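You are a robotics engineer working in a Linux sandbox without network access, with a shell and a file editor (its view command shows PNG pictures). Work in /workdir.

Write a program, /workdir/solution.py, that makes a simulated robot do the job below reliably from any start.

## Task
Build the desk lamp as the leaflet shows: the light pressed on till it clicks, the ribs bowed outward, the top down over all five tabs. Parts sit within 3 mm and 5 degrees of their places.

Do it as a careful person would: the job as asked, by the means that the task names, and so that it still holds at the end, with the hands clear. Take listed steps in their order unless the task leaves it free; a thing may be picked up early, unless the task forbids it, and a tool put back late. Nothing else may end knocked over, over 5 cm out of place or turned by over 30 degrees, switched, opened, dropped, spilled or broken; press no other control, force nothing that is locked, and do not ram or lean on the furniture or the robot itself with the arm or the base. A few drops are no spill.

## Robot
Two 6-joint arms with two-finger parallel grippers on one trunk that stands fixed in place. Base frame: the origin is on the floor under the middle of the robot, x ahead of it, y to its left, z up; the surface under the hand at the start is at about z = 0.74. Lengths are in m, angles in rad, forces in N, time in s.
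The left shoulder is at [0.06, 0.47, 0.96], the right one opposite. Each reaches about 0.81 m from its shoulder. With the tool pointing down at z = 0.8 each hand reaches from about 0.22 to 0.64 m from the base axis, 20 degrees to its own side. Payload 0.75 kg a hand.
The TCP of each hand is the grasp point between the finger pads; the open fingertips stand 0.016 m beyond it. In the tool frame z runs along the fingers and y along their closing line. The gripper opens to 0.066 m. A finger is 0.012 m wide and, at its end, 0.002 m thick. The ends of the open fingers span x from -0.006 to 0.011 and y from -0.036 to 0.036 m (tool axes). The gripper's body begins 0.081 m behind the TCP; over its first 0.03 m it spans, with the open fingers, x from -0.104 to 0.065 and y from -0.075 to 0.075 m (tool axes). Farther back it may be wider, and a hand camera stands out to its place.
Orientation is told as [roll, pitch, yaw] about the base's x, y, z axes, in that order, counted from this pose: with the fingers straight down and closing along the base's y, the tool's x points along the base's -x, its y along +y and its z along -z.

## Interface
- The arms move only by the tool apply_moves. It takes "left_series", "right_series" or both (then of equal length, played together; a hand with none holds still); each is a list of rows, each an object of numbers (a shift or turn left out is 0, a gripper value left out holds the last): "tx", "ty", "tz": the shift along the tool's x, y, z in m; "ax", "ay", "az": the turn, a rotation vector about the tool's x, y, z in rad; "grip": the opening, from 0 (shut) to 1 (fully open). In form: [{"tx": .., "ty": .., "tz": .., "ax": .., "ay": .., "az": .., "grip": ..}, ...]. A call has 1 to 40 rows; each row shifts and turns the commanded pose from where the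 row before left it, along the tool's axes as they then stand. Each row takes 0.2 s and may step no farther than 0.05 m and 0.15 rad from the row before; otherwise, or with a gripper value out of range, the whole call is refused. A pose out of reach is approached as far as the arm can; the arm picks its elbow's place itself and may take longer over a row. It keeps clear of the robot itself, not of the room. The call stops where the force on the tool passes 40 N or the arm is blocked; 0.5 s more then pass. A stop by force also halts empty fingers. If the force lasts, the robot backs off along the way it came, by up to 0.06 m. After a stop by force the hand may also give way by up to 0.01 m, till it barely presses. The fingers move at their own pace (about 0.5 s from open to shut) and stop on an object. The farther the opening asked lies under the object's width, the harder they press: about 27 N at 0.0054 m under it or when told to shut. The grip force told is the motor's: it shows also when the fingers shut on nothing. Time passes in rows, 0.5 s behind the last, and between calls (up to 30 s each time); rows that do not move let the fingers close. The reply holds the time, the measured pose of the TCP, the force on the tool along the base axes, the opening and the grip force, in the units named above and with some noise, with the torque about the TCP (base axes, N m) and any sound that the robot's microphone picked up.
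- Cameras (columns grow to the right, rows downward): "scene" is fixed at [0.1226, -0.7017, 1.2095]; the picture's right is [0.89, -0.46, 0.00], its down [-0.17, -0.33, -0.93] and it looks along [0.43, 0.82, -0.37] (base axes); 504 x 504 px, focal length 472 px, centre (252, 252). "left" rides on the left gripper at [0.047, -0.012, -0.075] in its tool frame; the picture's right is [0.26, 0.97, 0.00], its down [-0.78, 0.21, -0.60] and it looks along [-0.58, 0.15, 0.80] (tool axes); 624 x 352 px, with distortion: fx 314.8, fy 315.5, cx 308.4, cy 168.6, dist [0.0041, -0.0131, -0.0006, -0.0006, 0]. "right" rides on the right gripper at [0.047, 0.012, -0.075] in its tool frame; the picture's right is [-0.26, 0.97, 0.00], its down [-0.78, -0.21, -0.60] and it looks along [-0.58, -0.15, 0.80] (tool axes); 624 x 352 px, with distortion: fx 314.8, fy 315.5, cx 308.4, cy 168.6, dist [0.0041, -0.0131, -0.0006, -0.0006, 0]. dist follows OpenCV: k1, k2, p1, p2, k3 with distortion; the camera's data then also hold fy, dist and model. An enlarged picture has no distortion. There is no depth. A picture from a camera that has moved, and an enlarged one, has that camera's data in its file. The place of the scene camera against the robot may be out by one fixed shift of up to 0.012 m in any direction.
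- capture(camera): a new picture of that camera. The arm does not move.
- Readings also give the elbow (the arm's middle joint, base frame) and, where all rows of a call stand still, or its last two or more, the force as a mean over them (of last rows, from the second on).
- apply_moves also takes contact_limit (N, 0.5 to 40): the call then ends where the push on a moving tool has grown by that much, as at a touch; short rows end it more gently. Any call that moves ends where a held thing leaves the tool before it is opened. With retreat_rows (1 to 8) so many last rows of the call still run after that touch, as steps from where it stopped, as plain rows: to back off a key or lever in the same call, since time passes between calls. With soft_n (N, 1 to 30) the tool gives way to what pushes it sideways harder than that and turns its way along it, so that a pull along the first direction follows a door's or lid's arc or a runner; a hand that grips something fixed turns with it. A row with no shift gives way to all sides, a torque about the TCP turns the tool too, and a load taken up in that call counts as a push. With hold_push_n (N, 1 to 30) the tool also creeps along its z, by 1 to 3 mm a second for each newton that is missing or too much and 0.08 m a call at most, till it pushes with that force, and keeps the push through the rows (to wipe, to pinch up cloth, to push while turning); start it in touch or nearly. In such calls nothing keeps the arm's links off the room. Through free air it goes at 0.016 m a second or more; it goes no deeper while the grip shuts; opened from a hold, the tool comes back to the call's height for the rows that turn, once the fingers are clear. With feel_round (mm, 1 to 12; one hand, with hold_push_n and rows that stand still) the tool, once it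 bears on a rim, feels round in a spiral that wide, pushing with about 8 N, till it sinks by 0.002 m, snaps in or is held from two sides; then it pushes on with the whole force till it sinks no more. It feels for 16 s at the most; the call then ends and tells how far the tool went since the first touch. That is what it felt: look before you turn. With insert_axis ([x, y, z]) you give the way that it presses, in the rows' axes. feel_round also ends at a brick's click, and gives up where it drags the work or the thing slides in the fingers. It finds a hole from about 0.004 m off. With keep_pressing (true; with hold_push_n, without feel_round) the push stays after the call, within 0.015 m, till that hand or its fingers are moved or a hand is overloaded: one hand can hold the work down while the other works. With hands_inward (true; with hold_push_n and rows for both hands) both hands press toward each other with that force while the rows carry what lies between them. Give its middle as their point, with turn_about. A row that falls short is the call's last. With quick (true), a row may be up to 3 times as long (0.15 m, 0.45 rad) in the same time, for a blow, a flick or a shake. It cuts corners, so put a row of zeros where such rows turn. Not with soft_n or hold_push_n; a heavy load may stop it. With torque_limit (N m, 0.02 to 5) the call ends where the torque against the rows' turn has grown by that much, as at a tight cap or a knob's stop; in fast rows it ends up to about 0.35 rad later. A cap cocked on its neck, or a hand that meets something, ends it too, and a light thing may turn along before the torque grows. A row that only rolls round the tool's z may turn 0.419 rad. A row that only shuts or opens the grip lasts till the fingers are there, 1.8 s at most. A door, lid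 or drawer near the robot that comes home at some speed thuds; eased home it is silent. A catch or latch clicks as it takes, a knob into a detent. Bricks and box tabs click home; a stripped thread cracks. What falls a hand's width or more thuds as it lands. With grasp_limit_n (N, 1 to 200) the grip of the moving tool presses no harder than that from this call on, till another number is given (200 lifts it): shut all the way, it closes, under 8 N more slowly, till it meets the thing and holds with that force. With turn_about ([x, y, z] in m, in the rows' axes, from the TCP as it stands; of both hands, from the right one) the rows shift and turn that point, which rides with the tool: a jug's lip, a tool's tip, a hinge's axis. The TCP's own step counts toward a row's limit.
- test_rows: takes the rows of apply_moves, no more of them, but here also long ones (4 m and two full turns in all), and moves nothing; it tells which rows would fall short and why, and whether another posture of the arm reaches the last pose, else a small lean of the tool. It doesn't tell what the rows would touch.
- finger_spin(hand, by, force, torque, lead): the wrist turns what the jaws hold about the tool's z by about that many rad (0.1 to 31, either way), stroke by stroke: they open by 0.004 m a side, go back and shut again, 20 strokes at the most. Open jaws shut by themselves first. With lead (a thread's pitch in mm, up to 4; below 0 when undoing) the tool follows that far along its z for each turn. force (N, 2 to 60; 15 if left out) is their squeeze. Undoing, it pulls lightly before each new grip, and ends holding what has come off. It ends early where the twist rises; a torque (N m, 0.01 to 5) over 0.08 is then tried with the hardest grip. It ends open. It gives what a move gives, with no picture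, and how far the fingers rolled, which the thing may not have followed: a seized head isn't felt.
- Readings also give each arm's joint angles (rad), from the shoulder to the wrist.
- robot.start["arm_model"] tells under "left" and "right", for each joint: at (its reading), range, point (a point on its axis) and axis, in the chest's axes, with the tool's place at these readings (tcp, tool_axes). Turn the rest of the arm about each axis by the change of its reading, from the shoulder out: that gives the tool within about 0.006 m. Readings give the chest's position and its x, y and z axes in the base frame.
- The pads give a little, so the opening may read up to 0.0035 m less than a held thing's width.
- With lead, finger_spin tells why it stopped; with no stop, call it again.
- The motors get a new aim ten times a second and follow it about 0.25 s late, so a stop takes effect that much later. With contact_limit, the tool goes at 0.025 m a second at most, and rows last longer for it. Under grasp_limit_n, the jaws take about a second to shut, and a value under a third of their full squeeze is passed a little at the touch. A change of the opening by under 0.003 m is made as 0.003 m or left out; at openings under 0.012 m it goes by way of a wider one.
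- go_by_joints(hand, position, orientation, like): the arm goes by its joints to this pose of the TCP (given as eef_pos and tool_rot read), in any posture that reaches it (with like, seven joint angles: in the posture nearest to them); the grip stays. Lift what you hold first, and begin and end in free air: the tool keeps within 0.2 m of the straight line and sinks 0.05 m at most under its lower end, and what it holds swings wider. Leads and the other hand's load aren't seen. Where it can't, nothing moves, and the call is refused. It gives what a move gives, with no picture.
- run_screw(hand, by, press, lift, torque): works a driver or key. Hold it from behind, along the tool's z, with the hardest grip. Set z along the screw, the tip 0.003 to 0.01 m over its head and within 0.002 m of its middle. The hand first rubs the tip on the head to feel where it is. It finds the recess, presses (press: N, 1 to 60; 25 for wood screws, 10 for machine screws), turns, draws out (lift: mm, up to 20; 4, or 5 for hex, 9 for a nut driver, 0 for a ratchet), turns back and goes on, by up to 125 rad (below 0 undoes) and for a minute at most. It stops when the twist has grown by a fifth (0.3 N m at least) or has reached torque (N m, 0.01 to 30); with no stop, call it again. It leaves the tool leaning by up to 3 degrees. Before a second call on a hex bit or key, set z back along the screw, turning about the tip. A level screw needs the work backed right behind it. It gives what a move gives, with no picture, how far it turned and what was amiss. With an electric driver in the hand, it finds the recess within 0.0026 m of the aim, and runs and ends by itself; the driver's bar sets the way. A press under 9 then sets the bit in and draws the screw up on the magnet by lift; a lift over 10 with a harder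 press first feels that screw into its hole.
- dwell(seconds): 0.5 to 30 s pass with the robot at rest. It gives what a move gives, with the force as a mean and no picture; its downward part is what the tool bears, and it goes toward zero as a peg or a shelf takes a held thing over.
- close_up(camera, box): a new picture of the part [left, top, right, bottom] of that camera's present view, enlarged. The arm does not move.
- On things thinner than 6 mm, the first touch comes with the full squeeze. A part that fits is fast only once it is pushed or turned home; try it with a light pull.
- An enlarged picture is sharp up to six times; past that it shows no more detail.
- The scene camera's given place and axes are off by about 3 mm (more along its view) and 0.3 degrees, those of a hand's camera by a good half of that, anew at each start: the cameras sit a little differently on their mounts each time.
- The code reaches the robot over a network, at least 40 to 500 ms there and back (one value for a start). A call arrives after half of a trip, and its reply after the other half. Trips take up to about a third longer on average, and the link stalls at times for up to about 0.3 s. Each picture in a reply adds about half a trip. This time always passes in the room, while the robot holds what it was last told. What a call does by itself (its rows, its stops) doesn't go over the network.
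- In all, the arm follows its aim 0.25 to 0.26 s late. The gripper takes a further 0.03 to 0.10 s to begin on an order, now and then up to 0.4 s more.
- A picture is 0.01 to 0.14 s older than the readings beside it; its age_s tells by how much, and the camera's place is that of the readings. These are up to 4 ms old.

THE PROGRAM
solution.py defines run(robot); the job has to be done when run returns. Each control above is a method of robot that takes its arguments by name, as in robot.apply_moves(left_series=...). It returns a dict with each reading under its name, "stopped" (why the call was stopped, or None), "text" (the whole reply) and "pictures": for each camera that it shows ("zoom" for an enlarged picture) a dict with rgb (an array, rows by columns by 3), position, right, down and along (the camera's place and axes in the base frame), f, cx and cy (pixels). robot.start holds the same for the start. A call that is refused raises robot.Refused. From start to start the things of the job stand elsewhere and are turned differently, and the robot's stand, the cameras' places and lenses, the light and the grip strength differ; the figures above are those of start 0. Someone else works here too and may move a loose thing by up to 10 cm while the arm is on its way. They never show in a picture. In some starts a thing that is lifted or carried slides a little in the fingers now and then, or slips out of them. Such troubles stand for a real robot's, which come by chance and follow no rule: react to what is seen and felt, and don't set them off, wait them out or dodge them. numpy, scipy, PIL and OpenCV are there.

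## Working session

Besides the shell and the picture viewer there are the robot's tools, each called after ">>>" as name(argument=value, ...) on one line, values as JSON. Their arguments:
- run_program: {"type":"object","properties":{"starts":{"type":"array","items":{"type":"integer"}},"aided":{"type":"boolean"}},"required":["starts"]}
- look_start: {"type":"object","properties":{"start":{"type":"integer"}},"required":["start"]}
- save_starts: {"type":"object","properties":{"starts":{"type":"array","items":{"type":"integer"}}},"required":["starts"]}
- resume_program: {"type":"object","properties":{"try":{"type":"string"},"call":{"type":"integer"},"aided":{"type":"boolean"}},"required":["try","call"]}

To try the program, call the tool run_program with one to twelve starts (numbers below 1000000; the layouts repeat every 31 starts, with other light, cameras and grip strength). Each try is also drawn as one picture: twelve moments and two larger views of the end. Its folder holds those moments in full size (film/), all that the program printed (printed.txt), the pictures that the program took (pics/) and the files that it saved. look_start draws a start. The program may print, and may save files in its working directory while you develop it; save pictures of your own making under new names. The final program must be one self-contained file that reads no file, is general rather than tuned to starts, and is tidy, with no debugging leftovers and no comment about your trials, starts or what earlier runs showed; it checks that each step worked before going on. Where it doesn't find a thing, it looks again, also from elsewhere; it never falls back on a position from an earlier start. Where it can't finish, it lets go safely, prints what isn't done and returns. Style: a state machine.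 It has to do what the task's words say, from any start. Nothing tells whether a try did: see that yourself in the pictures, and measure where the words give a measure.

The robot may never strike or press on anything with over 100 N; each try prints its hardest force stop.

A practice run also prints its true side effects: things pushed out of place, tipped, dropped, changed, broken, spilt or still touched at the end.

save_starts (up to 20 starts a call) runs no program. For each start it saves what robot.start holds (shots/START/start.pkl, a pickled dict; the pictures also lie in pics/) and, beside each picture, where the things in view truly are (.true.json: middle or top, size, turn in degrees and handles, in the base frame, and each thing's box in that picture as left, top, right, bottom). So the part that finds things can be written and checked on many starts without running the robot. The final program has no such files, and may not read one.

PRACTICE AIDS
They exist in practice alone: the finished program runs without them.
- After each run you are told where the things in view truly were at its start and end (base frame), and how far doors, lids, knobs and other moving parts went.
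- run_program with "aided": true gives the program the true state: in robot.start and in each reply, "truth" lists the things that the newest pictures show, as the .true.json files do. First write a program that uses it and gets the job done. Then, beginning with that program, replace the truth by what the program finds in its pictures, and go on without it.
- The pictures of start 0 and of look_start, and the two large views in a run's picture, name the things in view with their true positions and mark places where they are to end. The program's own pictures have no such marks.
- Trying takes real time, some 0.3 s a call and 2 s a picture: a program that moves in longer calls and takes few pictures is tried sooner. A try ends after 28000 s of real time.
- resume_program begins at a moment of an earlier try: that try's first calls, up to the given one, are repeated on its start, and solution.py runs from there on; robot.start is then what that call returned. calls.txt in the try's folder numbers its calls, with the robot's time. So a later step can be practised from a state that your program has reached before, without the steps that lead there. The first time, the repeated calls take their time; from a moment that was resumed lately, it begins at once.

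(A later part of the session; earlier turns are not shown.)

```bash
cd /workdir/dev; sed -n 420,900p p5_job.py
```

```text
        load.arm.move(shifted(place, -0.003 * UP) @ inverse(load.held), speed=0.03)
        self.at[load.name] = place
        self.leave(load.arm)

    def put_back(self):
        """Puts what is carried back where it came from."""
        load = self.load
        if load and load.slipped():
            self.load = None
        elif load and load.name == "rib":
            self.stand_rib(load.origin)
            self.set_seats(self.seats + [len(self.seats)])
        elif load:
            self.put_down(load.origin)

    def clear_hands(self):
        for arm in self.arms.values():
            if arm.target[2, 3] < CRUISE - 0.02:
                arm.relax()
                arm.grip(arm.width + 0.018)
                arm.glide(backed(arm.target, 0.04), speed=0.1)
                arm.go(raised(arm.side, arm.target, CRUISE))
            arm.grip(Arm.OPENING)

    def shift(self, name, keep_out, later, insist=True):
        """Moves a loose part to a free place where the left hand can take it from above."""
        def plan(obstacles):
            return plan_shift(self.parts[name], self.at[name], obstacles, np.vstack([obstacles, keep_out]), later)

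        chosen = plan(self.obstacles(name))
        if chosen is None:
            return self.make_way(name, plan) if insist else None
        side, place, grasp = chosen
        self.robot.note("  shift", name, side, place[:3, 3] / MM, grasp)  # DBG
        self.lift(self.arms[side], name, *grasp)
        self.put_down(place)
        return self.decide

    def make_way(self, name, plan):
        """Moves the thing that keeps the hands from a part; plan tells what can be done among given obstacles."""
        around = np.array([(*self.at[name][:2, 3], self.parts[name].radius + 0.13, CRUISE)])
        for other in ("tube", "top", "light"):
            if other != name and other in self.at and plan(self.obstacles(name, other)):
                if self.shift(other, around, self.obstacles(other), insist=False):
                    return self.decide
        block = self.at["block"]
        for back in (0.05, 0.1, 0.15):
            goal = shifted(block, -back * block[:3, 1] * np.sign(block[1, 1]))
            if block_posture(block, goal) and plan(np.vstack([self.obstacles(name, "block"), posts(self.parts["block"], goal)])):
                self.look_at_block()
                return self.slide_block(goal)
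        raise Trouble(f"the hands cannot get at the {name}")

    def slide_block(self, goal):
        arm, posture = self.right, block_posture(self.at["block"], goal)
        if posture is None:
            raise Trouble("the right arm cannot slide the block")
        if self.block_home is None:
            self.block_home = self.at["block"]
        lean, flip = posture
        self.robot.note("  posture", lean, flip)  # DBG
        self.travel(arm, block_grasp(self.at["block"], lean, OVER_BLOCK), flip)

        def approach():
            for height in (0.048, 0.033, 0.022, 0.013, 0.0):
                yield block_grasp(self.measure(arm, "block") if height > 0.02 else self.at["block"], lean, height)

        arm.creep(approach())
        if abs(arm.grip(0.0, 200) - 0.059) > 4 * MM:
            raise Trouble("the fingers missed the block")
        held = inverse(arm.tool) @ self.at["block"]
        arm.move(goal @ inverse(held), speed=0.07)
        T = arm.tool @ held
        self.robot.note("  slid block", difference(goal, T)[:3] / MM, difference(goal, T)[3:] / DEG, arm.width / MM)  # DBG
        self.at["block"] = flat_pose(*T[:2, 3], goal[2, 3], yaw_of(T))
        self.leave(arm, to=block_grasp(self.at["block"], lean, OVER_BLOCK))
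        self.measure(arm, "block")
        return self.decide

    def look_at_block(self):
        self.view_from_above(self.right, self.at["block"][:3, 3] + 0.03 * UP, 0, -0.2, 0.36)
        self.check_table(self.right)
        self.measure(self.right, "block", 0.03)

    # ------------------------------------------------------------ putting a part on the lamp

    def seat_for_load(self):
        """The load's pose on the lamp; a round part is turned as suits the wrist."""
        if self.load.name == "rib":
            return self.free_slot()
        seat = self.seat_of(self.load.name)
        turn = yaw_of(pose(tool_axes(bearing("left", seat[:3, 3]))) @ self.load.held) - yaw_of(seat)
        return seat @ flat_pose(0, 0, 0, round(turn / FIFTH) * FIFTH if self.load.name == "top" else turn)

    def aims(self, seat):
        """Hangs the load just over its seat, again and again, and yields the place that it is aimed at."""
        load, arm, rim = self.load, self.left, RIM[self.load.name]
        aim, aside = seat, (0.008, -0.005) if load.name == "rib" else (0.0, 0.0)
        self.bring(seat @ flat_pose(aside[0], 0, rim + 0.022))
        for x, y in TAPS:
            arm.move(aim @ flat_pose(0, aside[1], rim + 0.011) @ inverse(load.held), speed=0.05)
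            load.check()
            aim = self.sight_seat(seat) @ flat_pose(x, y, 0)
            over = shifted(aim, (rim + 0.006) * UP) @ inverse(load.held)
            arm.move(over, speed=0.05)
            arm.settle(over, 1.0 * MM, 2)
            yield aim
            arm.move(over, speed=0.05)
        raise Trouble(f"the {load.name} would not go into its place")

    def sink(self, aim, height):
        """Lowers the load toward this height over its aim; returns the height at which it stays."""
        self.left.glide(shifted(aim, height * UP) @ inverse(self.load.held), speed=0.025)
        self.load.check()
        off = difference(aim, self.load.pose)
        self.robot.note("  sink", height / MM, off[:3] / MM, off[3:] / DEG, self.left.force)  # DBG
        return off[2]

    def enters(self, aim):
        """Whether the load, lowered gently, sinks past the rim of its seat."""
        rim = RIM[self.load.name]
        height = self.sink(aim, rim - 5 * MM)
        if height > rim + 3 * MM and self.load.name == "rib":      # it hangs lower in the fingers than it seemed to
            self.load.held = self.load.held @ pose(None, (rim - MM - height) * UP)
        return height < rim - 1.5 * MM and self.sink(aim, rim - 9 * MM) < rim - 5.5 * MM

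    def stand_rib(self, slot):
        """Stands the carried rib in a slot and lets go; returns where the slot was found to be."""
        for aim in self.aims(slot):
            if self.enters(aim) and self.sink(aim, -3 * MM) < 3.5 * MM and norm(difference(aim, self.load.pose)[:2]) < 6 * MM:
                self.leave(self.left, 0.013)
                return aim

    # ------------------------------------------------------------ states

    def survey(self):
        """Looks the table over, each time from other places, and finds the parts that are not on the lamp."""
        views, (dx, dy, turn) = [], SURVEY_SHIFTS[self.troubles % len(SURVEY_SHIFTS)]
        for side, x, y, yaw in SURVEY:
            self.park(self.right if side == "left" else self.left)
            self.travel(self.arms[side], pose(tool_axes(yaw + turn, -0.25), (x + dx, y + dy, 1.08)))
            views.append(self.arms[side].look())
        last, self.at = self.at, {}
        try:
            if "top" in self.fitted:
                self.at["base"] = last["base"]
            else:
                (self.find_lamp if self.ribs else self.find_base)(views, last.get("base"))
            for name in ("block", "light", "top"):
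                if name not in self.fitted:
                    self.at[name] = self.find([self.parts[name]], views, last.get(name))
            if "tube" not in self.fitted:
                self.at["tube"] = self.find_tube(views, last.get("tube"))
        finally:
            self.at = {**last, **self.at}
        return self.decide

    def decide(self):
        base = self.at["base"]
        if self.parts["tube"] is FALLEN_TUBE:
            return self.right_tube
        if not self.ribs:
            chosen = self.fitted or self.site is not None and norm(base[:3, 3] - self.site[:3, 3]) < 0.02
            if not (slots_in_reach(base) if chosen else slots_in_reach(base, 0.015) and gap(posts(BASE, base), self.lane()) > 0.015):
                return self.place_base
            if self.calibration.looks("left", here=True) < 3:
                return self.study_base
        if "light" not in self.fitted or "tube" not in self.fitted:
            return self.take_part
        if self.unchecked == "tube":
            return self.check_seated
        if self.seats:
            return self.take_rib if ribs_in_reach(self.at["block"], self.seats) else self.fetch_block
        if len(self.ribs) == 5 and "top" not in self.fitted:
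            return self.take_part
        if self.block_away():
            return self.return_block
        return self.check_seated if self.unchecked else self.finish

    def place_base(self):
        """Clears the way and slides the base to where the left hand reaches all its slots."""
        start, lane = self.at["base"], self.lane()
        loose, handle = [name for name in ("tube", "light", "top") if name in self.at], (["base"] + self.fitted)[-1]
        site = base_goal(start, lane, posts(self.parts["block"], self.at["block"]),
                         [posts(self.parts[name], self.at[name]) for name in loose])
        if site is None:
            raise Trouble("there is no room for the base")
        way, lamp = swept(BASE, start, site), np.array([(*site[:2, 3], 0.078, BASE.level + RIB_TOP)])
        for name in loose:
            if gap(way, posts(self.parts[name], self.at[name])) < 0.015:
                return self.shift(name, np.vstack([way, lane]) if name == "top" else way,
                                  np.vstack([self.obstacles(name, "base"), lamp if name == "top" else posts(BASE, site)]))
        self.site, towards = site, site[:3, 3] - start[:3, 3]
        stages = [(arm, shifted(start, 0.07 * unit(towards))) for arm in self.arms.values() if norm(towards) > 0.1]

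        def plan(obstacles):
            for arm, goal in [(self.left, site)] + stages:
                grasp = choose_pinch(arm.side, self.parts[handle], [start] + between(start, goal, 0.05), obstacles)
                if grasp:
                    return arm, goal, grasp
            return None

        chosen = plan(self.obstacles("base"))
        if chosen is None:
            return self.make_way("base", plan)
        arm, site, grasp = chosen
        start = self.take(arm, "base", *grasp, by=handle)
        held = inverse(arm.tool) @ start
        self.calibration.base_moved()
        arm.move(shifted(site, 0.002 * UP) @ inverse(held), speed=0.06)
        self.robot.note("  slid", difference(site, arm.tool @ held)[:3] / MM, arm.width / MM)  # DBG
        arm.move(shifted(arm.target, (site - arm.tool @ held)[:3, 3] * (1, 1, 0)), speed=0.03)
        self.robot.note("  slid", difference(site, arm.tool @ held)[:3] / MM, arm.width / MM)  # DBG
        self.at["base"] = flat_pose(*(arm.tool @ held)[:2, 3], BASE.level, yaw_of(site))
        self.leave(arm)
        return self.decide

    def right_tube(self):
        """Takes the fallen tube near one end, turns it upright and stands it on a free place."""
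        def plan(obstacles):
            return plan_righting(self.at["tube"], obstacles)

        chosen = plan(self.obstacles("tube"))
        if chosen is None:
            return self.make_way("tube", plan)
        side, self.at["tube"], grasp, place = chosen
        arm = self.arms[side]
        self.robot.note("  righting", side, (inverse(self.at["tube"]) @ self.at["tube"] @ grasp)[:3, 2], place[:3, 3] / MM)  # DBG
        self.view_from_above(arm, self.at["tube"][:3, 3], 0, -0.2, 0.3)
        lying = self.close_in(arm, "tube", TUBE, lambda T: T @ grasp, 0.05)
        self.parts["tube"], self.load = TUBE, Load(arm, "tube", lying @ LYING, TUBE.hull)
        del self.at["tube"]
        self.put_down(place)
        return self.survey

    def study_base(self):
        self.sight_base(self.left, ALL_ROUND, 2)
        return self.decide

    def take_part(self):
        """Takes the next round part from straight above, having first moved it if that cannot be done."""
        name = next(name for name in ("light", "tube", "top") if name not in self.fitted)
        grasp = choose_pinch("left", self.parts[name], [self.at[name]], self.obstacles(name), (0.0,))
        if grasp is None:
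            return self.shift(name, NOTHING, self.obstacles(name))
        self.lift(self.left, name, *grasp)
        return self.press_light if name == "light" else self.set_round

    def press_light(self):
        arm = self.left
        for aim in self.aims(self.seat_for_load()):
            self.sink(aim, RIM["light"] - 6 * MM)
            rest = arm.aim(arm.q)
            for force in (8, 12, 16, 20, 23):
                arm.send([rest + arm.give(-force * UP, aim[:3, 3])] * 3)
                self.robot.note("  push", force, difference(aim, self.load.pose)[:3] / MM, arm.force)  # DBG
                if "snap" in arm.reply["text"] or "click" in arm.reply["text"]:
                    self.fitted.append("light")
                    self.leave(arm)
                    return self.decide
                self.load.check()

    def set_round(self):
        """Lowers the tube over the light, or the top over the tabs."""
        name = self.load.name
        for aim in self.aims(self.seat_for_load()):
            if self.enters(aim) and (self.sink(aim, -3.5 * MM) < 2.5 * MM or self.sink(aim, -8 * MM) < 4 * MM):
                self.fitted.append(name)
                self.unchecked = name
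                self.leave(self.left)
                return self.check_seated

    def check_seated(self):
        """Looks, if need be from several sides, whether the tube or the top is down, the top over all the tabs."""
        part, seat = self.parts[self.unchecked], self.seat_of(self.unchecked)
        unseen = self.ribs if part is TOP else []
        for turn in (0.0, 0.7, -0.7):
            self.view_from_above(self.left, carry(seat, part.middle), turn, -0.3, 0.22)
            view = self.left.look(carry(seat, part.middle), 0.08)
            T, share, _ = fit(view, TOP_RIM if part is TOP else part.edges, seat, NEAR_SEAT, 6 * MM)
            off = T[:3, 3] - seat[:3, 3]
            self.robot.note("  seated", part.name, share, _, off / MM, tilt_of(T) / DEG)  # DBG
            if share > 0.35 and norm(off[:2]) < 5 * MM and off[2] < 4 * MM and tilt_of(T) < 4 * DEG:
                unseen = [direction for direction in unseen if not shows_tab(view, shifted(self.slot(direction), off))]
                if not unseen:
                    self.unchecked = None
                    return self.decide
        raise Trouble(f"the {part.name} does not sit as it should")

    def fetch_block(self):
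        """Slides the block to where the left hand reaches its ribs."""
        lane = self.lane()
        if gap(lane, posts(TOP, self.at["top"])) < 0.015:
            return self.shift("top", lane, self.obstacles("top", "block"))
        self.look_at_block()
        return self.slide_block(self.place_for_block(self.obstacles("block")))

    def return_block(self):
        """Slides the block back to its place, or as near to it as the right arm can."""
        self.look_at_block()
        block, home = self.at["block"], self.block_home
        home = home @ flat_pose(0, 0, 0, round((yaw_of(block) - yaw_of(home)) / np.pi) * np.pi)
        for short, turn in product((0.0, 0.015), (0.0, 0.15, -0.15)):
            goal = shifted(home, short * unit(block[:3, 3] - home[:3, 3])) @ flat_pose(0, 0, 0, turn)
            if block_posture(block, goal) and gap(swept(self.parts["block"], block, goal), self.obstacles("block")) > -0.005:
                return self.slide_block(goal)
        return self.finish

    def take_rib(self):
        arm, seat = self.left, RIB_SEATS[self.seats[-1]]
        middle = carry(self.at["block"], (0, 0.6 * seat[1, 3], 0.04))
        self.view_from_above(arm, middle, wrap(yaw_of(self.at["block"]) + np.pi - bearing("left", middle)), -0.2, 0.3)
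        rib = self.measure(arm, "block", 0.02) @ seat
        near = backed(rib @ RIB_GRASP, 0.082)
        self.travel(arm, backed(near, 0.03))
        arm.move(near, opening=RIB_OPENING)
        arm.settle(near, 1.5 * MM, 2)
        rib = self.measure_rib(rib)
        self.draw_rib(rib, rib)
        self.set_seats(self.seats[:-1])
        return self.set_rib

    def set_rib(self):
        """Stands the rib in the next slot; one that then stands high or askew is drawn out and set anew."""
        slot, origin = self.free_slot(), self.load.origin
        for _ in range(3):
            aim = self.stand_rib(slot)
            T = self.measure_standing_rib(aim)
            if T[2, 3] - aim[2, 3] < 3 * MM and tilt_of(T) < 3 * DEG:
                self.ribs.append(yaw_of(slot))
                return self.decide
            self.draw_rib(T, origin)
        raise Trouble("the rib does not go down into its slot")

    def finish(self):
        for arm in self.arms.values():
            self.park(arm)
        return None

    def recover(self):
        self.put_back()
        self.clear_hands()
        return self.survey

    def give_up(self):
        """Lets go safely: what cannot be put back is lowered till it rests on something."""
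        try:
            self.put_back()
        except (Trouble, self.robot.Refused):
            if self.load:
                arm, height = self.load.arm, carry(self.load.pose, self.load.hull)[:, 2].min() - TABLE
                arm.glide(shifted(arm.target, -height * UP), speed=0.025, contact_limit=10)
                self.leave(arm)
        self.clear_hands()
        return None
```

View /workdir/runs/059_start99/film.png

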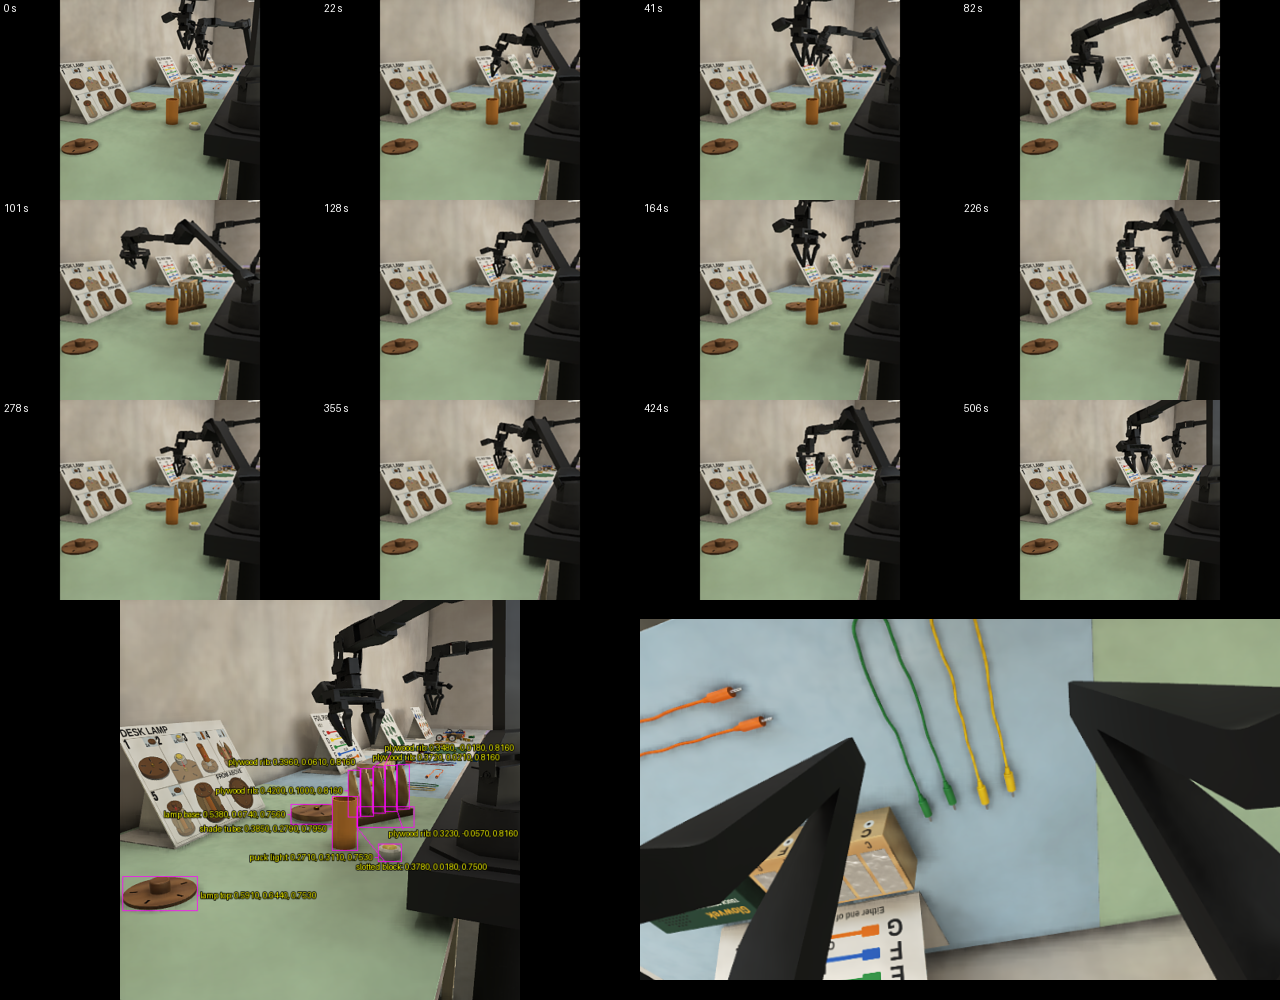

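```bash
cd /workdir; ls dev my | head -300 | tr '\n' ' '; echo; grep -n "" runs/059_start96/notes.txt | sed -n '/fetch_block/,$p' | cut -c1-220 | head -150
```

```text
dev: __pycache__ an1.pkl an1.py an2.py an3.py an4.py an5.py an6.py build.py built.py cal010.pkl cases52.pkl cfg.json cfg.py col1.py dbg.py devlog.py ds.py e50.py e51.py e52.py e53.py e54.py e55.py e60.py e61.py e62.py e63.py e64.py e65.py e66.py ed.py harness.py layouts.pkl lib0.py lint.py old_p1_v3.py old_p2_v2.py old_p2_v3.py old_p3_v2.py old_p3_v3.py old_p4_v3.py old_p5_v1.py old_p5_v2.py old_p5_v3.py p1_core.py p2_old.py p2_vision.py p3_arm.py p4_plan.py p5_job.py res54.pkl res54b.pkl stub.py summ.py t1.py t10.py t11.py t12.py t13.py t14.py t15.py t16.py t2.py t20.py t21.py t21b.py t22.py t23.py t24.py t3.py t30.py t31.py t32.py t33.py t34.py t35.py t36.py t37.py t38.py t39.py t4.py t40.py t41.py t42.py t43.py t44.py t5.py t50.py t51.py t52.py t53.py t54.py t54b.py t55.py t56.py t6.py t7.py t8.py t9.py vis0.py x1.py x2.py x3.py x4.py x5.py x60.py x_body.py x_piv.py xlib.py  my: F.pkl held.pkl m.png m1.png m2.png mix.py montage.py ov.py res31.pkl scenes0.png scenes1.png scenes2.png 
101:187|369 == fetch_block real 587
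102:192|377   measure block 0.825 [0.67 0.67] 395 d [-1.26 0.90 0.85] tilt 0.444
103:192|377   posture 0.800 False
104:195|385   measure block 0.519 [0.76 0.73] 65 d [-0.0 -2.0 0.1] tilt 0.602
105:196|388    creep right [2.4 2.0 1.7]
106:197|388   measure block 0.549 [0.77 0.76] 79 d [0.16 -0.46 -0.10] tilt 0.649
107:198|392    creep right [-0.18 -0.19 -0.38]
108:199|392   measure block 0.579 [0.70 0.68] 71 d [-0.52 0.06 0.17] tilt 0.613
109:200|395    creep right [-0.19 0.52 -0.49]
110:201|397    creep right [-1.4 -3.4 -0.7]
111:202|399    creep right [-11.3 -8.7 -9.1]
112:203|401 !! TROUBLE fetch_block the fingers missed the block
113:203|401 == recover real 627
114:209|412 == survey real 639
115:222|431   spotted base 0.839 [421.0 254.0 765.0]
116:225|436   sight left 0.821 0.940 173 d [-0.07 0.72 -0.00] tilt 0.136 rise 0.579
117:228|441   sight left 0.536 0.937 133 d [0.29 -0.00 0.18] tilt 0.419 rise 1.493
118:228|441   spotted block 0.663 [428.7 -202.7 760.0]
119:228|441   spotted top 1.000 [681.0 301.0 746.0]
120:228|441 == decide real 712
121:228|441 == fetch_block real 712
122:233|465   measure block 0.805 [0.36 0.53] 312 d [2.0 -2.6 0.7] tilt 0.360
123:233|465   posture 0.800 False
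124:236|474   measure block 0.543 [0.76 0.74] 68 d [-0.7 -2.0 0.1] tilt 0.459
125:237|477    creep right [1.5 2.3 1.3]
126:238|477   measure block 0.567 [0.72 0.77] 79 d [0.06 -0.00 -0.23] tilt 0.462
127:239|480    creep right [0.38 0.54 0.91]
128:240|480   measure block 0.577 [0.73 0.76] 75 d [-0.90 -0.33 -0.42] tilt 0.352
129:241|484    creep right [0.51 -1.25 -1.24]
130:242|486    creep right [-1.5 -2.6 -1.5]
131:243|488    creep right [1.5 -1.2 0.2]
132:245|496   slid block [-4.6 1.8 0.4] [0.17 0.20 -0.39] 59.5
133:250|503   measure block 0.529 [0.73 0.73] 66 d [1.38 -0.62 0.22] tilt 0.345
134:250|503 == decide real 776
135:250|503 == take_rib real 776
136:254|512   measure block 0.700 [0.69 0.70] 322 d [-1.0 1.4 2.2] tilt 0.338
137:258|522    settle left [-2.0 -0.1 -3.9] [0.42 -0.10 0.04] trim [0.0 -3.6 2.4 0.0 0.0 0.0]
138:259|525    settle left [-1.39 0.46 -0.05] [0.04 -0.00 -0.06] trim [0.0 -3.1 1.6 0.0 0.0 0.0]
139:260|525   rib 0.693 52 [-0.11 1.04 -1.02] [0.03 0.18 1.19]
140:263|532    settle left [-1.4 0.4 2.0] [-0.09 0.18 -0.10] trim [0.0 -5.5 2.7 0.0 0.0 0.0]
141:264|535    settle left [-0.8 1.0 1.8] [-0.13 0.03 -0.03] trim [0.0 -5.9 0.4 0.0 0.0 0.0]
142:265|536   before [-0.7 2.1 0.5 -6.2 1.3 -1.1]
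143:266|536   held coarse [7.4 7.4 2.5 3.8 7.5] [0.0 0.3 0.4 1.3 0.1 -3.8]
144:267|536   held 0.963 [-0.1 -0.0 0.4 -1.2 0.1 2.5] tilt 0.390 []
145:268|545 == set_rib real 826
146:268|545   bring at 0.995
147:272|558   base here 0.925 74 [0.1 0.3 0.1 -5.0 0.8 3.7]
148:272|558   held coarse [7.2 7.3 0.2 0.1 7.4] [0.08 0.05 0.38 0.42 -0.16 -0.09]
149:273|558   held 0.960 [-0.1 0.0 0.4 -1.0 2.9 -2.4] tilt 0.070 []
150:273|558   slot 0.979 141 [-0.47 0.21 0.02 -0.00 0.11 -1.47]
151:275|568    settle left [-1.6 -0.2 -0.9] [0.04 0.05 0.01] trim [0.0 -2.8 -3.3 0.0 0.0 0.0]
152:276|570    settle left [0.19 0.08 -1.22] [-0.07 0.50 0.10] trim [0.0 0.4 -6.6 0.0 0.0 0.0]
153:277|573   sink 10.5 [1.6 -0.4 13.7] [-0.01 -0.34 -0.11] [-2.3 0.4 1.2]
154:278|575   sink 6.5 [1.8 -0.5 6.4] [-0.03 -0.36 -0.10] [0.20 1.10 -1.10]
155:279|577   sink -3.0 [2.0 -0.3 -0.2] [0.03 -0.38 -0.07] [-2.2 0.0 3.0]
156:284|584   stands 0.951 [0.95 0.68 0.70] [1.17 -0.37 -1.31] [0.17 -0.25 -0.23]
157:284|584 == decide real 889
158:284|584 == take_rib real 889
159:287|592   measure block 0.767 [0.69 0.69] 316 d [-0.1 0.4 1.8] tilt 0.280
160:291|602    settle left [-0.3 -1.6 -1.4] [0.20 -0.16 0.06] trim [0.0 -0.6 -2.4 0.0 0.0 0.0]
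161:292|604    settle left [0.5 2.0 2.6] [-0.53 0.19 -0.02] trim [0.0 -1.4 -5.4 0.0 0.0 0.0]
162:293|604   rib 0.641 50 [-0.06 -0.03 -0.96] [-0.05 0.28 -0.08]
163:296|612    settle left [-1.2 0.5 -1.7] [0.03 -0.00 -0.10] trim [0.0 0.1 -5.3 0.0 0.0 0.0]
164:297|614    settle left [-1.1 -3.0 -2.8] [0.70 -0.22 -0.15] trim [0.0 0.9 -1.8 0.0 0.0 0.0]
165:298|616   before [-0.8 -1.0 -2.7 2.4 -1.7 -1.5]
166:299|616   held coarse [8.1 8.3 3.3 3.4 8.1] [0.2 -0.2 -0.4 -7.1 0.1 -7.6]
167:300|616   held 0.972 [0.1 -0.5 -0.4 -8.3 0.1 1.0] tilt 0.393 []
168:301|624 == set_rib real 945
169:301|624   bring at 1.015
170:304|634   base here 0.928 77 [-0.1 0.2 0.3 -3.2 -2.5 2.4]
171:304|634   held coarse [6.2 6.4 -0.5 -0.5 6.4] [0.02 0.09 -0.02 0.69 0.12 0.05]
172:305|634   held 0.974 [-0.3 0.6 0.0 6.4 3.9 -1.6] tilt 0.397 []
173:305|634   slot 1.000 144 [0.18 -0.41 0.03 -0.00 0.13 0.30]
174:307|643    settle left [0.76 -0.49 0.60] [0.02 0.08 -0.24] trim [0.0 1.0 -3.1 0.0 0.0 0.0]
175:308|646   sink 10.5 [0.4 0.3 10.0] [0.20 -0.06 0.22] [-0.80 0.60 -0.30]
176:309|648   sink 6.5 [0.5 0.9 6.2] [0.33 -0.06 0.22] [-2.1 1.5 -0.4]
177:310|650   sink -3.0 [0.42 0.07 -0.33] [-0.05 -0.06 0.22] [-3.4 2.0 0.7]
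178:315|657   stands 0.988 [0.99 0.97 0.67] [0.29 0.98 -1.03] [-0.02 -0.18 -0.22]
179:315|657 == decide real 993
180:315|657 == take_rib real 993
181:318|663   measure block 0.755 [0.68 0.69] 295 d [-0.1 -0.3 1.9] tilt 0.319
182:322|673    settle left [-0.42 -0.76 0.37] [0.05 -0.09 -0.11] trim [0.0 -0.2 -1.8 0.0 0.0 0.0]
183:323|673   rib 0.597 46 [0.51 -0.47 -1.09] [-0.11 0.14 -0.07]
184:326|680    settle left [-0.72 0.46 -0.48] [-0.08 0.14 -0.10] trim [0.00 -0.17 -0.93 0.00 0.00 0.00]
185:327|682   before [-0.9 0.2 -0.8 -1.1 1.9 -0.7]
186:328|682   held coarse [8.4 8.5 2.5 4.0 8.4] [-0.1 -0.2 -0.2 -3.5 0.1 3.2]
187:329|682   held 0.889 [-0.1 -0.3 -0.2 -3.2 0.1 9.1] tilt 0.359 []
188:330|691 == set_rib real 1031
189:330|691   bring at 1.015
190:333|699   base here 0.986 70 [-0.1 0.7 -0.1 0.9 -1.1 4.6]
191:333|699   held coarse [7.4 7.4 1.2 1.3 4.4] [-0.2 0.1 0.0 0.6 3.5 -0.1]
192:334|699   held 0.974 [-0.4 0.3 0.0 1.1 5.9 -8.4] tilt 0.280 []
193:334|699   slot 0.923 84 [-0.3 -0.1 0.0 -0.0 -0.0 -2.9]
194:336|710    settle left [0.1 0.3 2.3] [0.03 0.22 -0.02] trim [0.0 -3.4 -0.7 0.0 0.0 0.0]
195:337|712    settle left [-0.4 0.3 2.1] [0.02 0.15 0.03] trim [0.0 -6.8 0.2 0.0 0.0 0.0]
196:338|715   sink 10.5 [-0.1 0.1 13.2] [-0.06 0.16 -0.07] [-1.20 0.70 0.50]
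197:339|717   sink 6.5 [0.5 -0.5 7.7] [-0.16 -0.02 -0.14] [0.00 0.00 -0.40]
198:340|719   sink -3.0 [-0.07 -0.56 -0.49] [-0.08 0.07 -0.11] [-1.9 2.1 4.9]
199:345|726   stands 0.954 [0.95 0.96 0.96] [-0.2 -0.3 -2.1] [-0.14 -0.14 -0.18]
200:345|726 == decide real 1089
201:345|726 == take_rib real 1089
202:348|732   measure block 0.800 [0.64 0.64] 246 d [-0.6 0.2 2.5] tilt 0.464
203:352|741    settle left [-0.1 0.6 -1.6] [0.26 -0.05 -0.07] trim [0.0 -3.6 -1.9 0.0 0.0 0.0]
204:353|741   rib 0.627 47 [0.86 0.01 -0.99] [-0.10 0.19 0.72]
205:356|749    settle left [-0.05 0.89 -0.31] [0.23 0.02 -0.23] trim [0.0 -1.3 -5.3 0.0 0.0 0.0]
206:357|750   before [-0.3 1.4 -0.2 0.5 -2.0 -3.9]
207:358|750   held coarse [8.2 8.2 2.3 3.0 8.4] [-0.5 0.3 -1.2 3.2 0.1 0.0]
208:359|750   held 0.981 [-0.5 -0.0 -1.2 -0.1 0.1 5.4] tilt 0.073 []
209:360|759 == set_rib real 1130
210:360|759   bring at 1.005
211:363|766   base here 0.918 67 [-0.1 0.3 0.0 -0.6 2.6 3.1]
212:363|766   held coarse [6.7 6.8 0.6 0.7 3.5] [-0.1 -0.0 0.0 -0.1 2.8 -0.1]
213:364|766   held 0.980 [-0.3 0.0 0.0 -1.8 4.8 -5.2] tilt 0.300 []
214:364|766   slot 1.000 79 [0.6 -0.2 0.0 0.0 0.1 -1.6]
215:366|776    settle left [-1.6 -1.9 0.2] [0.31 -0.21 -0.02] trim [0.0 -2.9 -3.1 0.0 0.0 0.0]
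216:367|778    settle left [-0.37 -0.08 0.48] [0.03 0.07 -0.14] trim [0.0 -3.7 -2.9 0.0 0.0 0.0]
217:368|781   sink 10.5 [-0.7 1.9 17.6] [0.58 0.24 0.13] [-2.5 1.3 8.3]
218:371|785   base here 0.945 69 [-0.1 0.5 -0.1 0.1 2.2 4.0]
219:371|785   held coarse [8.0 8.0 0.5 0.9 -1.5] [2.4 0.0 -2.9 -0.2 -36.1 0.2]
220:372|785   held 0.980 [3.0 0.0 -2.9 -1.2 -35.5 -0.2] tilt 2.2 []
221:372|785   slot 0.952 79 [0.74 -0.72 0.02 0.00 0.13 -1.40]
222:374|795    settle left [0.02 1.27 -0.01] [-0.21 0.08 0.07] trim [0.0 -3.2 -3.7 0.0 0.0 0.0]
223:375|797    settle left [-0.21 0.00 -0.49] [0.06 0.11 -0.10] trim [0.0 -2.7 -3.4 0.0 0.0 0.0]
224:376|800   sink 10.5 [-0.9 1.1 11.5] [0.27 0.05 0.03] [0.30 -0.70 -1.20]
225:377|802   sink 6.5 [-0.6 0.7 7.2] [0.14 -0.03 0.05] [0.50 -0.30 -1.00]
226:378|804   sink -3.0 [-0.72 1.37 -0.11] [0.46 0.18 -0.06] [-0.7 -0.2 2.3]
227:383|811   stands 0.921 [0.92 0.72 0.73] [-1.1 1.4 -1.9] [0.02 0.01 -0.27]
228:383|811 == decide real 1215
229:383|811 == take_rib real 1215
230:386|816   measure block 0.782 [0.71 0.70] 201 d [0.7 -0.8 3.0] tilt 0.492
231:390|825    settle left [-0.15 -0.26 -0.66] [0.03 -0.03 0.02] trim [0.0 -2.5 -2.5 0.0 0.0 0.0]
232:391|825   rib 0.000 0 [0.00 0.00 0.00] [0.00 0.00 0.00]
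233:391|825 !! TROUBLE take_rib the rib is not where it was
234:391|825 == recover real 1228
235:397|836 == survey real 1235
236:411|856   spotted tube 0.578 [420.8 254.5 765.0]
237:413|859   lamp 0.359 0.951 98 [-0.3 0.2 -0.1 -1.7 0.1 -1.7]
238:413|859   spotted block 0.939 [333.3 81.1 760.0]
239:413|859   spotted top 0.982 [680.0 299.0 746.0]
240:413|859 == decide real 1276
241:413|859 == take_rib real 1276
242:415|874   measure block 0.782 [0.71 0.71] 208 d [1.2 -1.8 2.7] tilt 0.450
243:419|884    settle left [-0.37 0.16 -0.35] [-0.04 -0.07 0.08] trim [0.0 -2.4 -2.1 0.0 0.0 0.0]
244:420|884   rib 0.000 0 [0.00 0.00 0.00] [0.00 0.00 0.00]
245:422|888   >> stopped in row 9 (left hand): the force on the tool passed its limit at 46 N (the readings are from after the stop); the commanded pose is now the measured one | 
246:422|888 !! TROUBLE take_rib the left arm fell short: stopped in row 9 (left hand): the force on the tool passed its limit at 46 N (the readings are from after the stop); the commanded pose is now the measured one
247:422|888 == recover real 1298
248:428|898 == survey real 1306
249:442|918   spotted tube 0.547 [419.0 255.4 765.0]
250:444|921   lamp 0.359 0.904 94 [-0.33 0.14 -0.00 -1.14 -0.25 0.33]
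```

```bash
cd /workdir; sed -n 250,275p runs/059_start96/notes.txt | cut -c1-200; ls runs/059_start96 runs/059_start96/ov | tr '\n' ' '; echo; sed -n '390,394p;419,424p' runs/059_start96/calls.txt | cut -c1-300; cat my/ov.py
```

```text
444|921   lamp 0.359 0.904 94 [-0.33 0.14 -0.00 -1.14 -0.25 0.33]
444|921   spotted block 0.860 [335.3 79.6 760.0]
444|921   spotted top 1.000 [682.5 298.5 746.0]
444|921 == decide real 1345
444|921 == take_rib real 1345
446|936   measure block 0.796 [0.86 0.83] 243 d [-0.7 -0.1 2.4] tilt 0.536
450|946    settle left [0.82 -0.10 0.06] [0.03 0.20 -0.13] trim [0.0 -2.3 -2.2 0.0 0.0 0.0]
451|946   rib 0.732 41 [0.24 0.20 -0.32] [-0.17 0.15 0.30]
454|954    settle left [0.06 -0.43 0.17] [0.11 0.15 -0.09] trim [0.0 -2.8 -1.8 0.0 0.0 0.0]
455|955   before [-0.5 -0.1 0.2 0.5 -0.4 -2.3]
456|955   held coarse [7.5 7.5 2.7 3.1 4.4] [-0.1 -0.3 -1.6 -5.5 0.1 4.2]
457|955   held 0.972 [-0.1 -0.3 -1.6 -2.6 0.1 8.0] tilt 0.297 []
458|963 == set_rib real 1385
458|963   bring at 1.006
461|972   base here 1.000 26 [-0.1 -0.1 -0.3 -1.2 -0.7 5.4]
461|972   held coarse [4.8 4.9 -0.8 -0.9 -1.4] [1.2 0.1 -3.0 0.4 -16.4 -0.1]
462|972   held 0.973 [1.4 0.3 -3.0 -0.0 -15.2 -6.7] tilt 1.217 []
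462|972   slot 0.944 68 [0.18 0.24 0.01 0.00 0.04 0.84]
464|982    settle left [0.89 -0.17 -0.68] [-0.02 0.25 -0.06] trim [0.0 -2.6 -0.9 0.0 0.0 0.0]
465|984   sink 10.5 [0.7 0.7 13.7] [0.06 -0.12 -0.04] [-0.9 1.2 2.5]
466|986   sink 6.5 [1.0 0.0 7.3] [-0.00 -0.20 0.05] [0.20 -0.20 0.90]
467|988   sink -3.0 [0.56 -0.13 -0.15] [0.00 -0.14 0.14] [-0.5 -0.5 2.7]
472|996   stands 0.922 [0.92 0.94 0.64] [-0.54 -0.38 -0.24] [0.11 0.34 -0.12]
472|996 == decide real 1431
472|996 == take_part real 1431
472|996   shift top left [555.0 350.0 746.0] (-0.9, 0.5)
runs/059_start96: calls.txt ck_0000_survey.pkl ck_0044_decide.pkl ck_0044_place_base.pkl ck_0065_decide.pkl ck_0065_place_base.pkl ck_0086_decide.pkl ck_0086_study_base.pkl ck_0106_decide.pkl ck_0106_take_part.pkl ck_0121_press_light.pkl ck_0136_decide.pkl ck_0136_take_part.pkl ck_0157_decide.pkl ck_0157_take_part.pkl ck_0170_set_round.pkl ck_0183_check_seated.pkl ck_0187_decide.pkl ck_0187_fetch_block.pkl ck_0203_recover.pkl ck_0209_survey.pkl ck_0228_decide.pkl ck_0228_fetch_block.pkl ck_0250_decide.pkl ck_0250_take_rib.pkl ck_0268_set_rib.pkl ck_0284_decide.pkl ck_0284_take_rib.pkl ck_0301_set_rib.pkl ck_0315_decide.pkl ck_0315_take_rib.pkl ck_0330_set_rib.pkl ck_0345_decide.pkl ck_0345_take_rib.pkl ck_0360_set_rib.pkl ck_0383_decide.pkl ck_0383_take_rib.pkl ck_0391_recover.pkl ck_0397_survey.pkl ck_0413_decide.pkl ck_0413_take_rib.pkl ck_0422_recover.pkl ck_0428_survey.pkl ck_0444_decide.pkl ck_0444_take_rib.pkl ck_0458_set_rib.pkl ck_0472_decide.pkl ck_0472_take_part.pkl ck_0491_decide.pkl ck_0491_take_part.pkl ck_0505_set_round.pkl ck_0517_check_seated.pkl ck_0519_decide.pkl ck_0519_return_block.pkl ck_0540_decide.pkl ck_0540_finish.pkl film film.png log.pkl notes.txt ov pics printed.txt solution.py  runs/059_start96/ov: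 0003.jpg 0003.npy 0005.jpg 0005.npy 0008.jpg 0008.npy 0010.jpg 0010.npy 0012.jpg 0012.npy 0014.jpg 0014.npy 0017.jpg 0017.npy 0020.jpg 0020.npy 0024.jpg 0024.npy 0028.jpg 0028.npy 0032.jpg 0032.npy 0035.jpg 0035.npy 0039.jpg 0039.npy 0044.jpg 0044.npy 0048.jpg 0048.npy 0049.jpg 0049.npy 0056.jpg 0056.npy 0059.jpg 0059.npy 0069.jpg 0069.npy 0070.jpg 0070.npy 0077.jpg 0077.npy 0080.jpg 0080.npy 0090.jpg 0090.npy 0094.jpg 0094.npy 0098.jpg 0098.npy 0102.jpg 0102.npy 0106.jpg 0106.npy 0110.jpg 0110.npy 0111.jpg 0111.npy 0118.jpg 0118.npy 0121.jpg 0121.npy 0124.jpg 0124.npy 0140.jpg 0140.npy 0141.jpg 0141.npy 0148.jpg 0148.npy 0151.jpg 0151.npy 0161.jpg 0161.npy 0162.jpg 0162.npy 0167.jpg 0167.npy 0170.jpg 0170.npy 0173.jpg 0173.npy 0187.jpg 0187.npy 0191.jpg 0191.npy 0192.jpg 0192.npy 0195.jpg 0195.npy 0197.jpg 0197.npy 0199.jpg 0199.npy 0211.jpg 0211.npy 0213.jpg 0213.npy 0216.jpg 0216.npy 0218.jpg 0218.npy 0220.jpg 0220.npy 0222.jpg 0222.npy 0225.jpg 0225.npy 0228.jpg 0228.npy 0232.jpg 0232.npy 0233.jpg 0233.npy 0236.jpg 0236.npy 0238.jpg 0238.npy 0240.jpg 0240.npy 0250.jpg 0250.npy 0254.jpg 0254.npy 0260.jpg 0260.npy 0266.jpg 0266.npy 0267.jpg 0267.npy 0272.jpg 0272.npy 0273.jpg 0273.npy 0284.jpg 0284.npy 0287.jpg 0287.npy 0293.jpg 0293.npy 0299.jpg 0299.npy 0300.jpg 0300.npy 0304.jpg 0304.npy 0305.jpg 0305.npy 0315.jpg 0315.npy 0318.jpg 0318.npy 0323.jpg 0323.npy 0328.jpg 0328.npy 0329.jpg 0329.npy 0333.jpg 0333.npy 0334.jpg 0334.npy 0345.jpg 0345.npy 0348.jpg 0348.npy 0353.jpg 0353.npy 0358.jpg 0358.npy 0359.jpg 0359.npy 0363.jpg 0363.npy 0364.jpg 0364.npy 0371.jpg 0371.npy 0372.jpg 0372.npy 0383.jpg 0383.npy 0386.jpg 0386.npy 0391.jpg 0391.npy 0400.jpg 0400.npy 0402.jpg 0402.npy 0405.jpg 0405.npy 0407.jpg 0407.npy 0409.jpg 0409.npy 0411.jpg 0411.npy 0413.jpg 0413.npy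 0415.jpg 0415.npy 0420.jpg 0420.npy 0431.jpg 0431.npy 0433.jpg 0433.npy 0436.jpg 0436.npy 0438.jpg 0438.npy 0440.jpg 0440.npy 0442.jpg 0442.npy 0444.jpg 0444.npy 0446.jpg 0446.npy 0451.jpg 0451.npy 0456.jpg 0456.npy 0457.jpg 0457.npy 0461.jpg 0461.npy 0462.jpg 0462.npy 0472.jpg 0472.npy 0476.jpg 0476.npy 0477.jpg 0477.npy 0482.jpg 0482.npy 0485.jpg 0485.npy 0495.jpg 0495.npy 0496.jpg 0496.npy 0502.jpg 0502.npy 0505.jpg 0505.npy 0508.jpg 0508.npy 0519.jpg 0519.npy 0522.jpg 0522.npy 0523.jpg 0523.npy 0526.jpg 0526.npy 0528.jpg 0528.npy 0530.jpg 0530.npy 0540.jpg 0540.npy 
390 825.2 s apply_moves
391 825.8 s close_up
392 827.5 s apply_moves
393 829.0 s apply_moves
394 831.5 s apply_moves
419 883.6 s apply_moves
420 884.1 s close_up
421 885.6 s apply_moves
422 888.4 s apply_moves
423 889.9 s apply_moves
424 891.3 s apply_moves
import sys,glob,cv2,numpy as np
sys.path.insert(0,'/workdir/dev'); import dbg
run=sys.argv[1]; cols=int(sys.argv[2]); fs=sorted(glob.glob(f'/workdir/runs/{run}/ov/*.jpg'))
sel=sys.argv[3:]
if len(sel)==1 and sel[0].startswith('-'): fs=fs[int(sel[0]):]
elif sel: fs=[f'/workdir/runs/{run}/ov/{int(x):04d}.jpg' for x in sel]
ims=[]
for f in fs:
    im=cv2.imread(f)[...,::-1].copy(); dbg.text(im,f[-8:-4]); ims.append(im)
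dbg.sheet(ims,cols)
```

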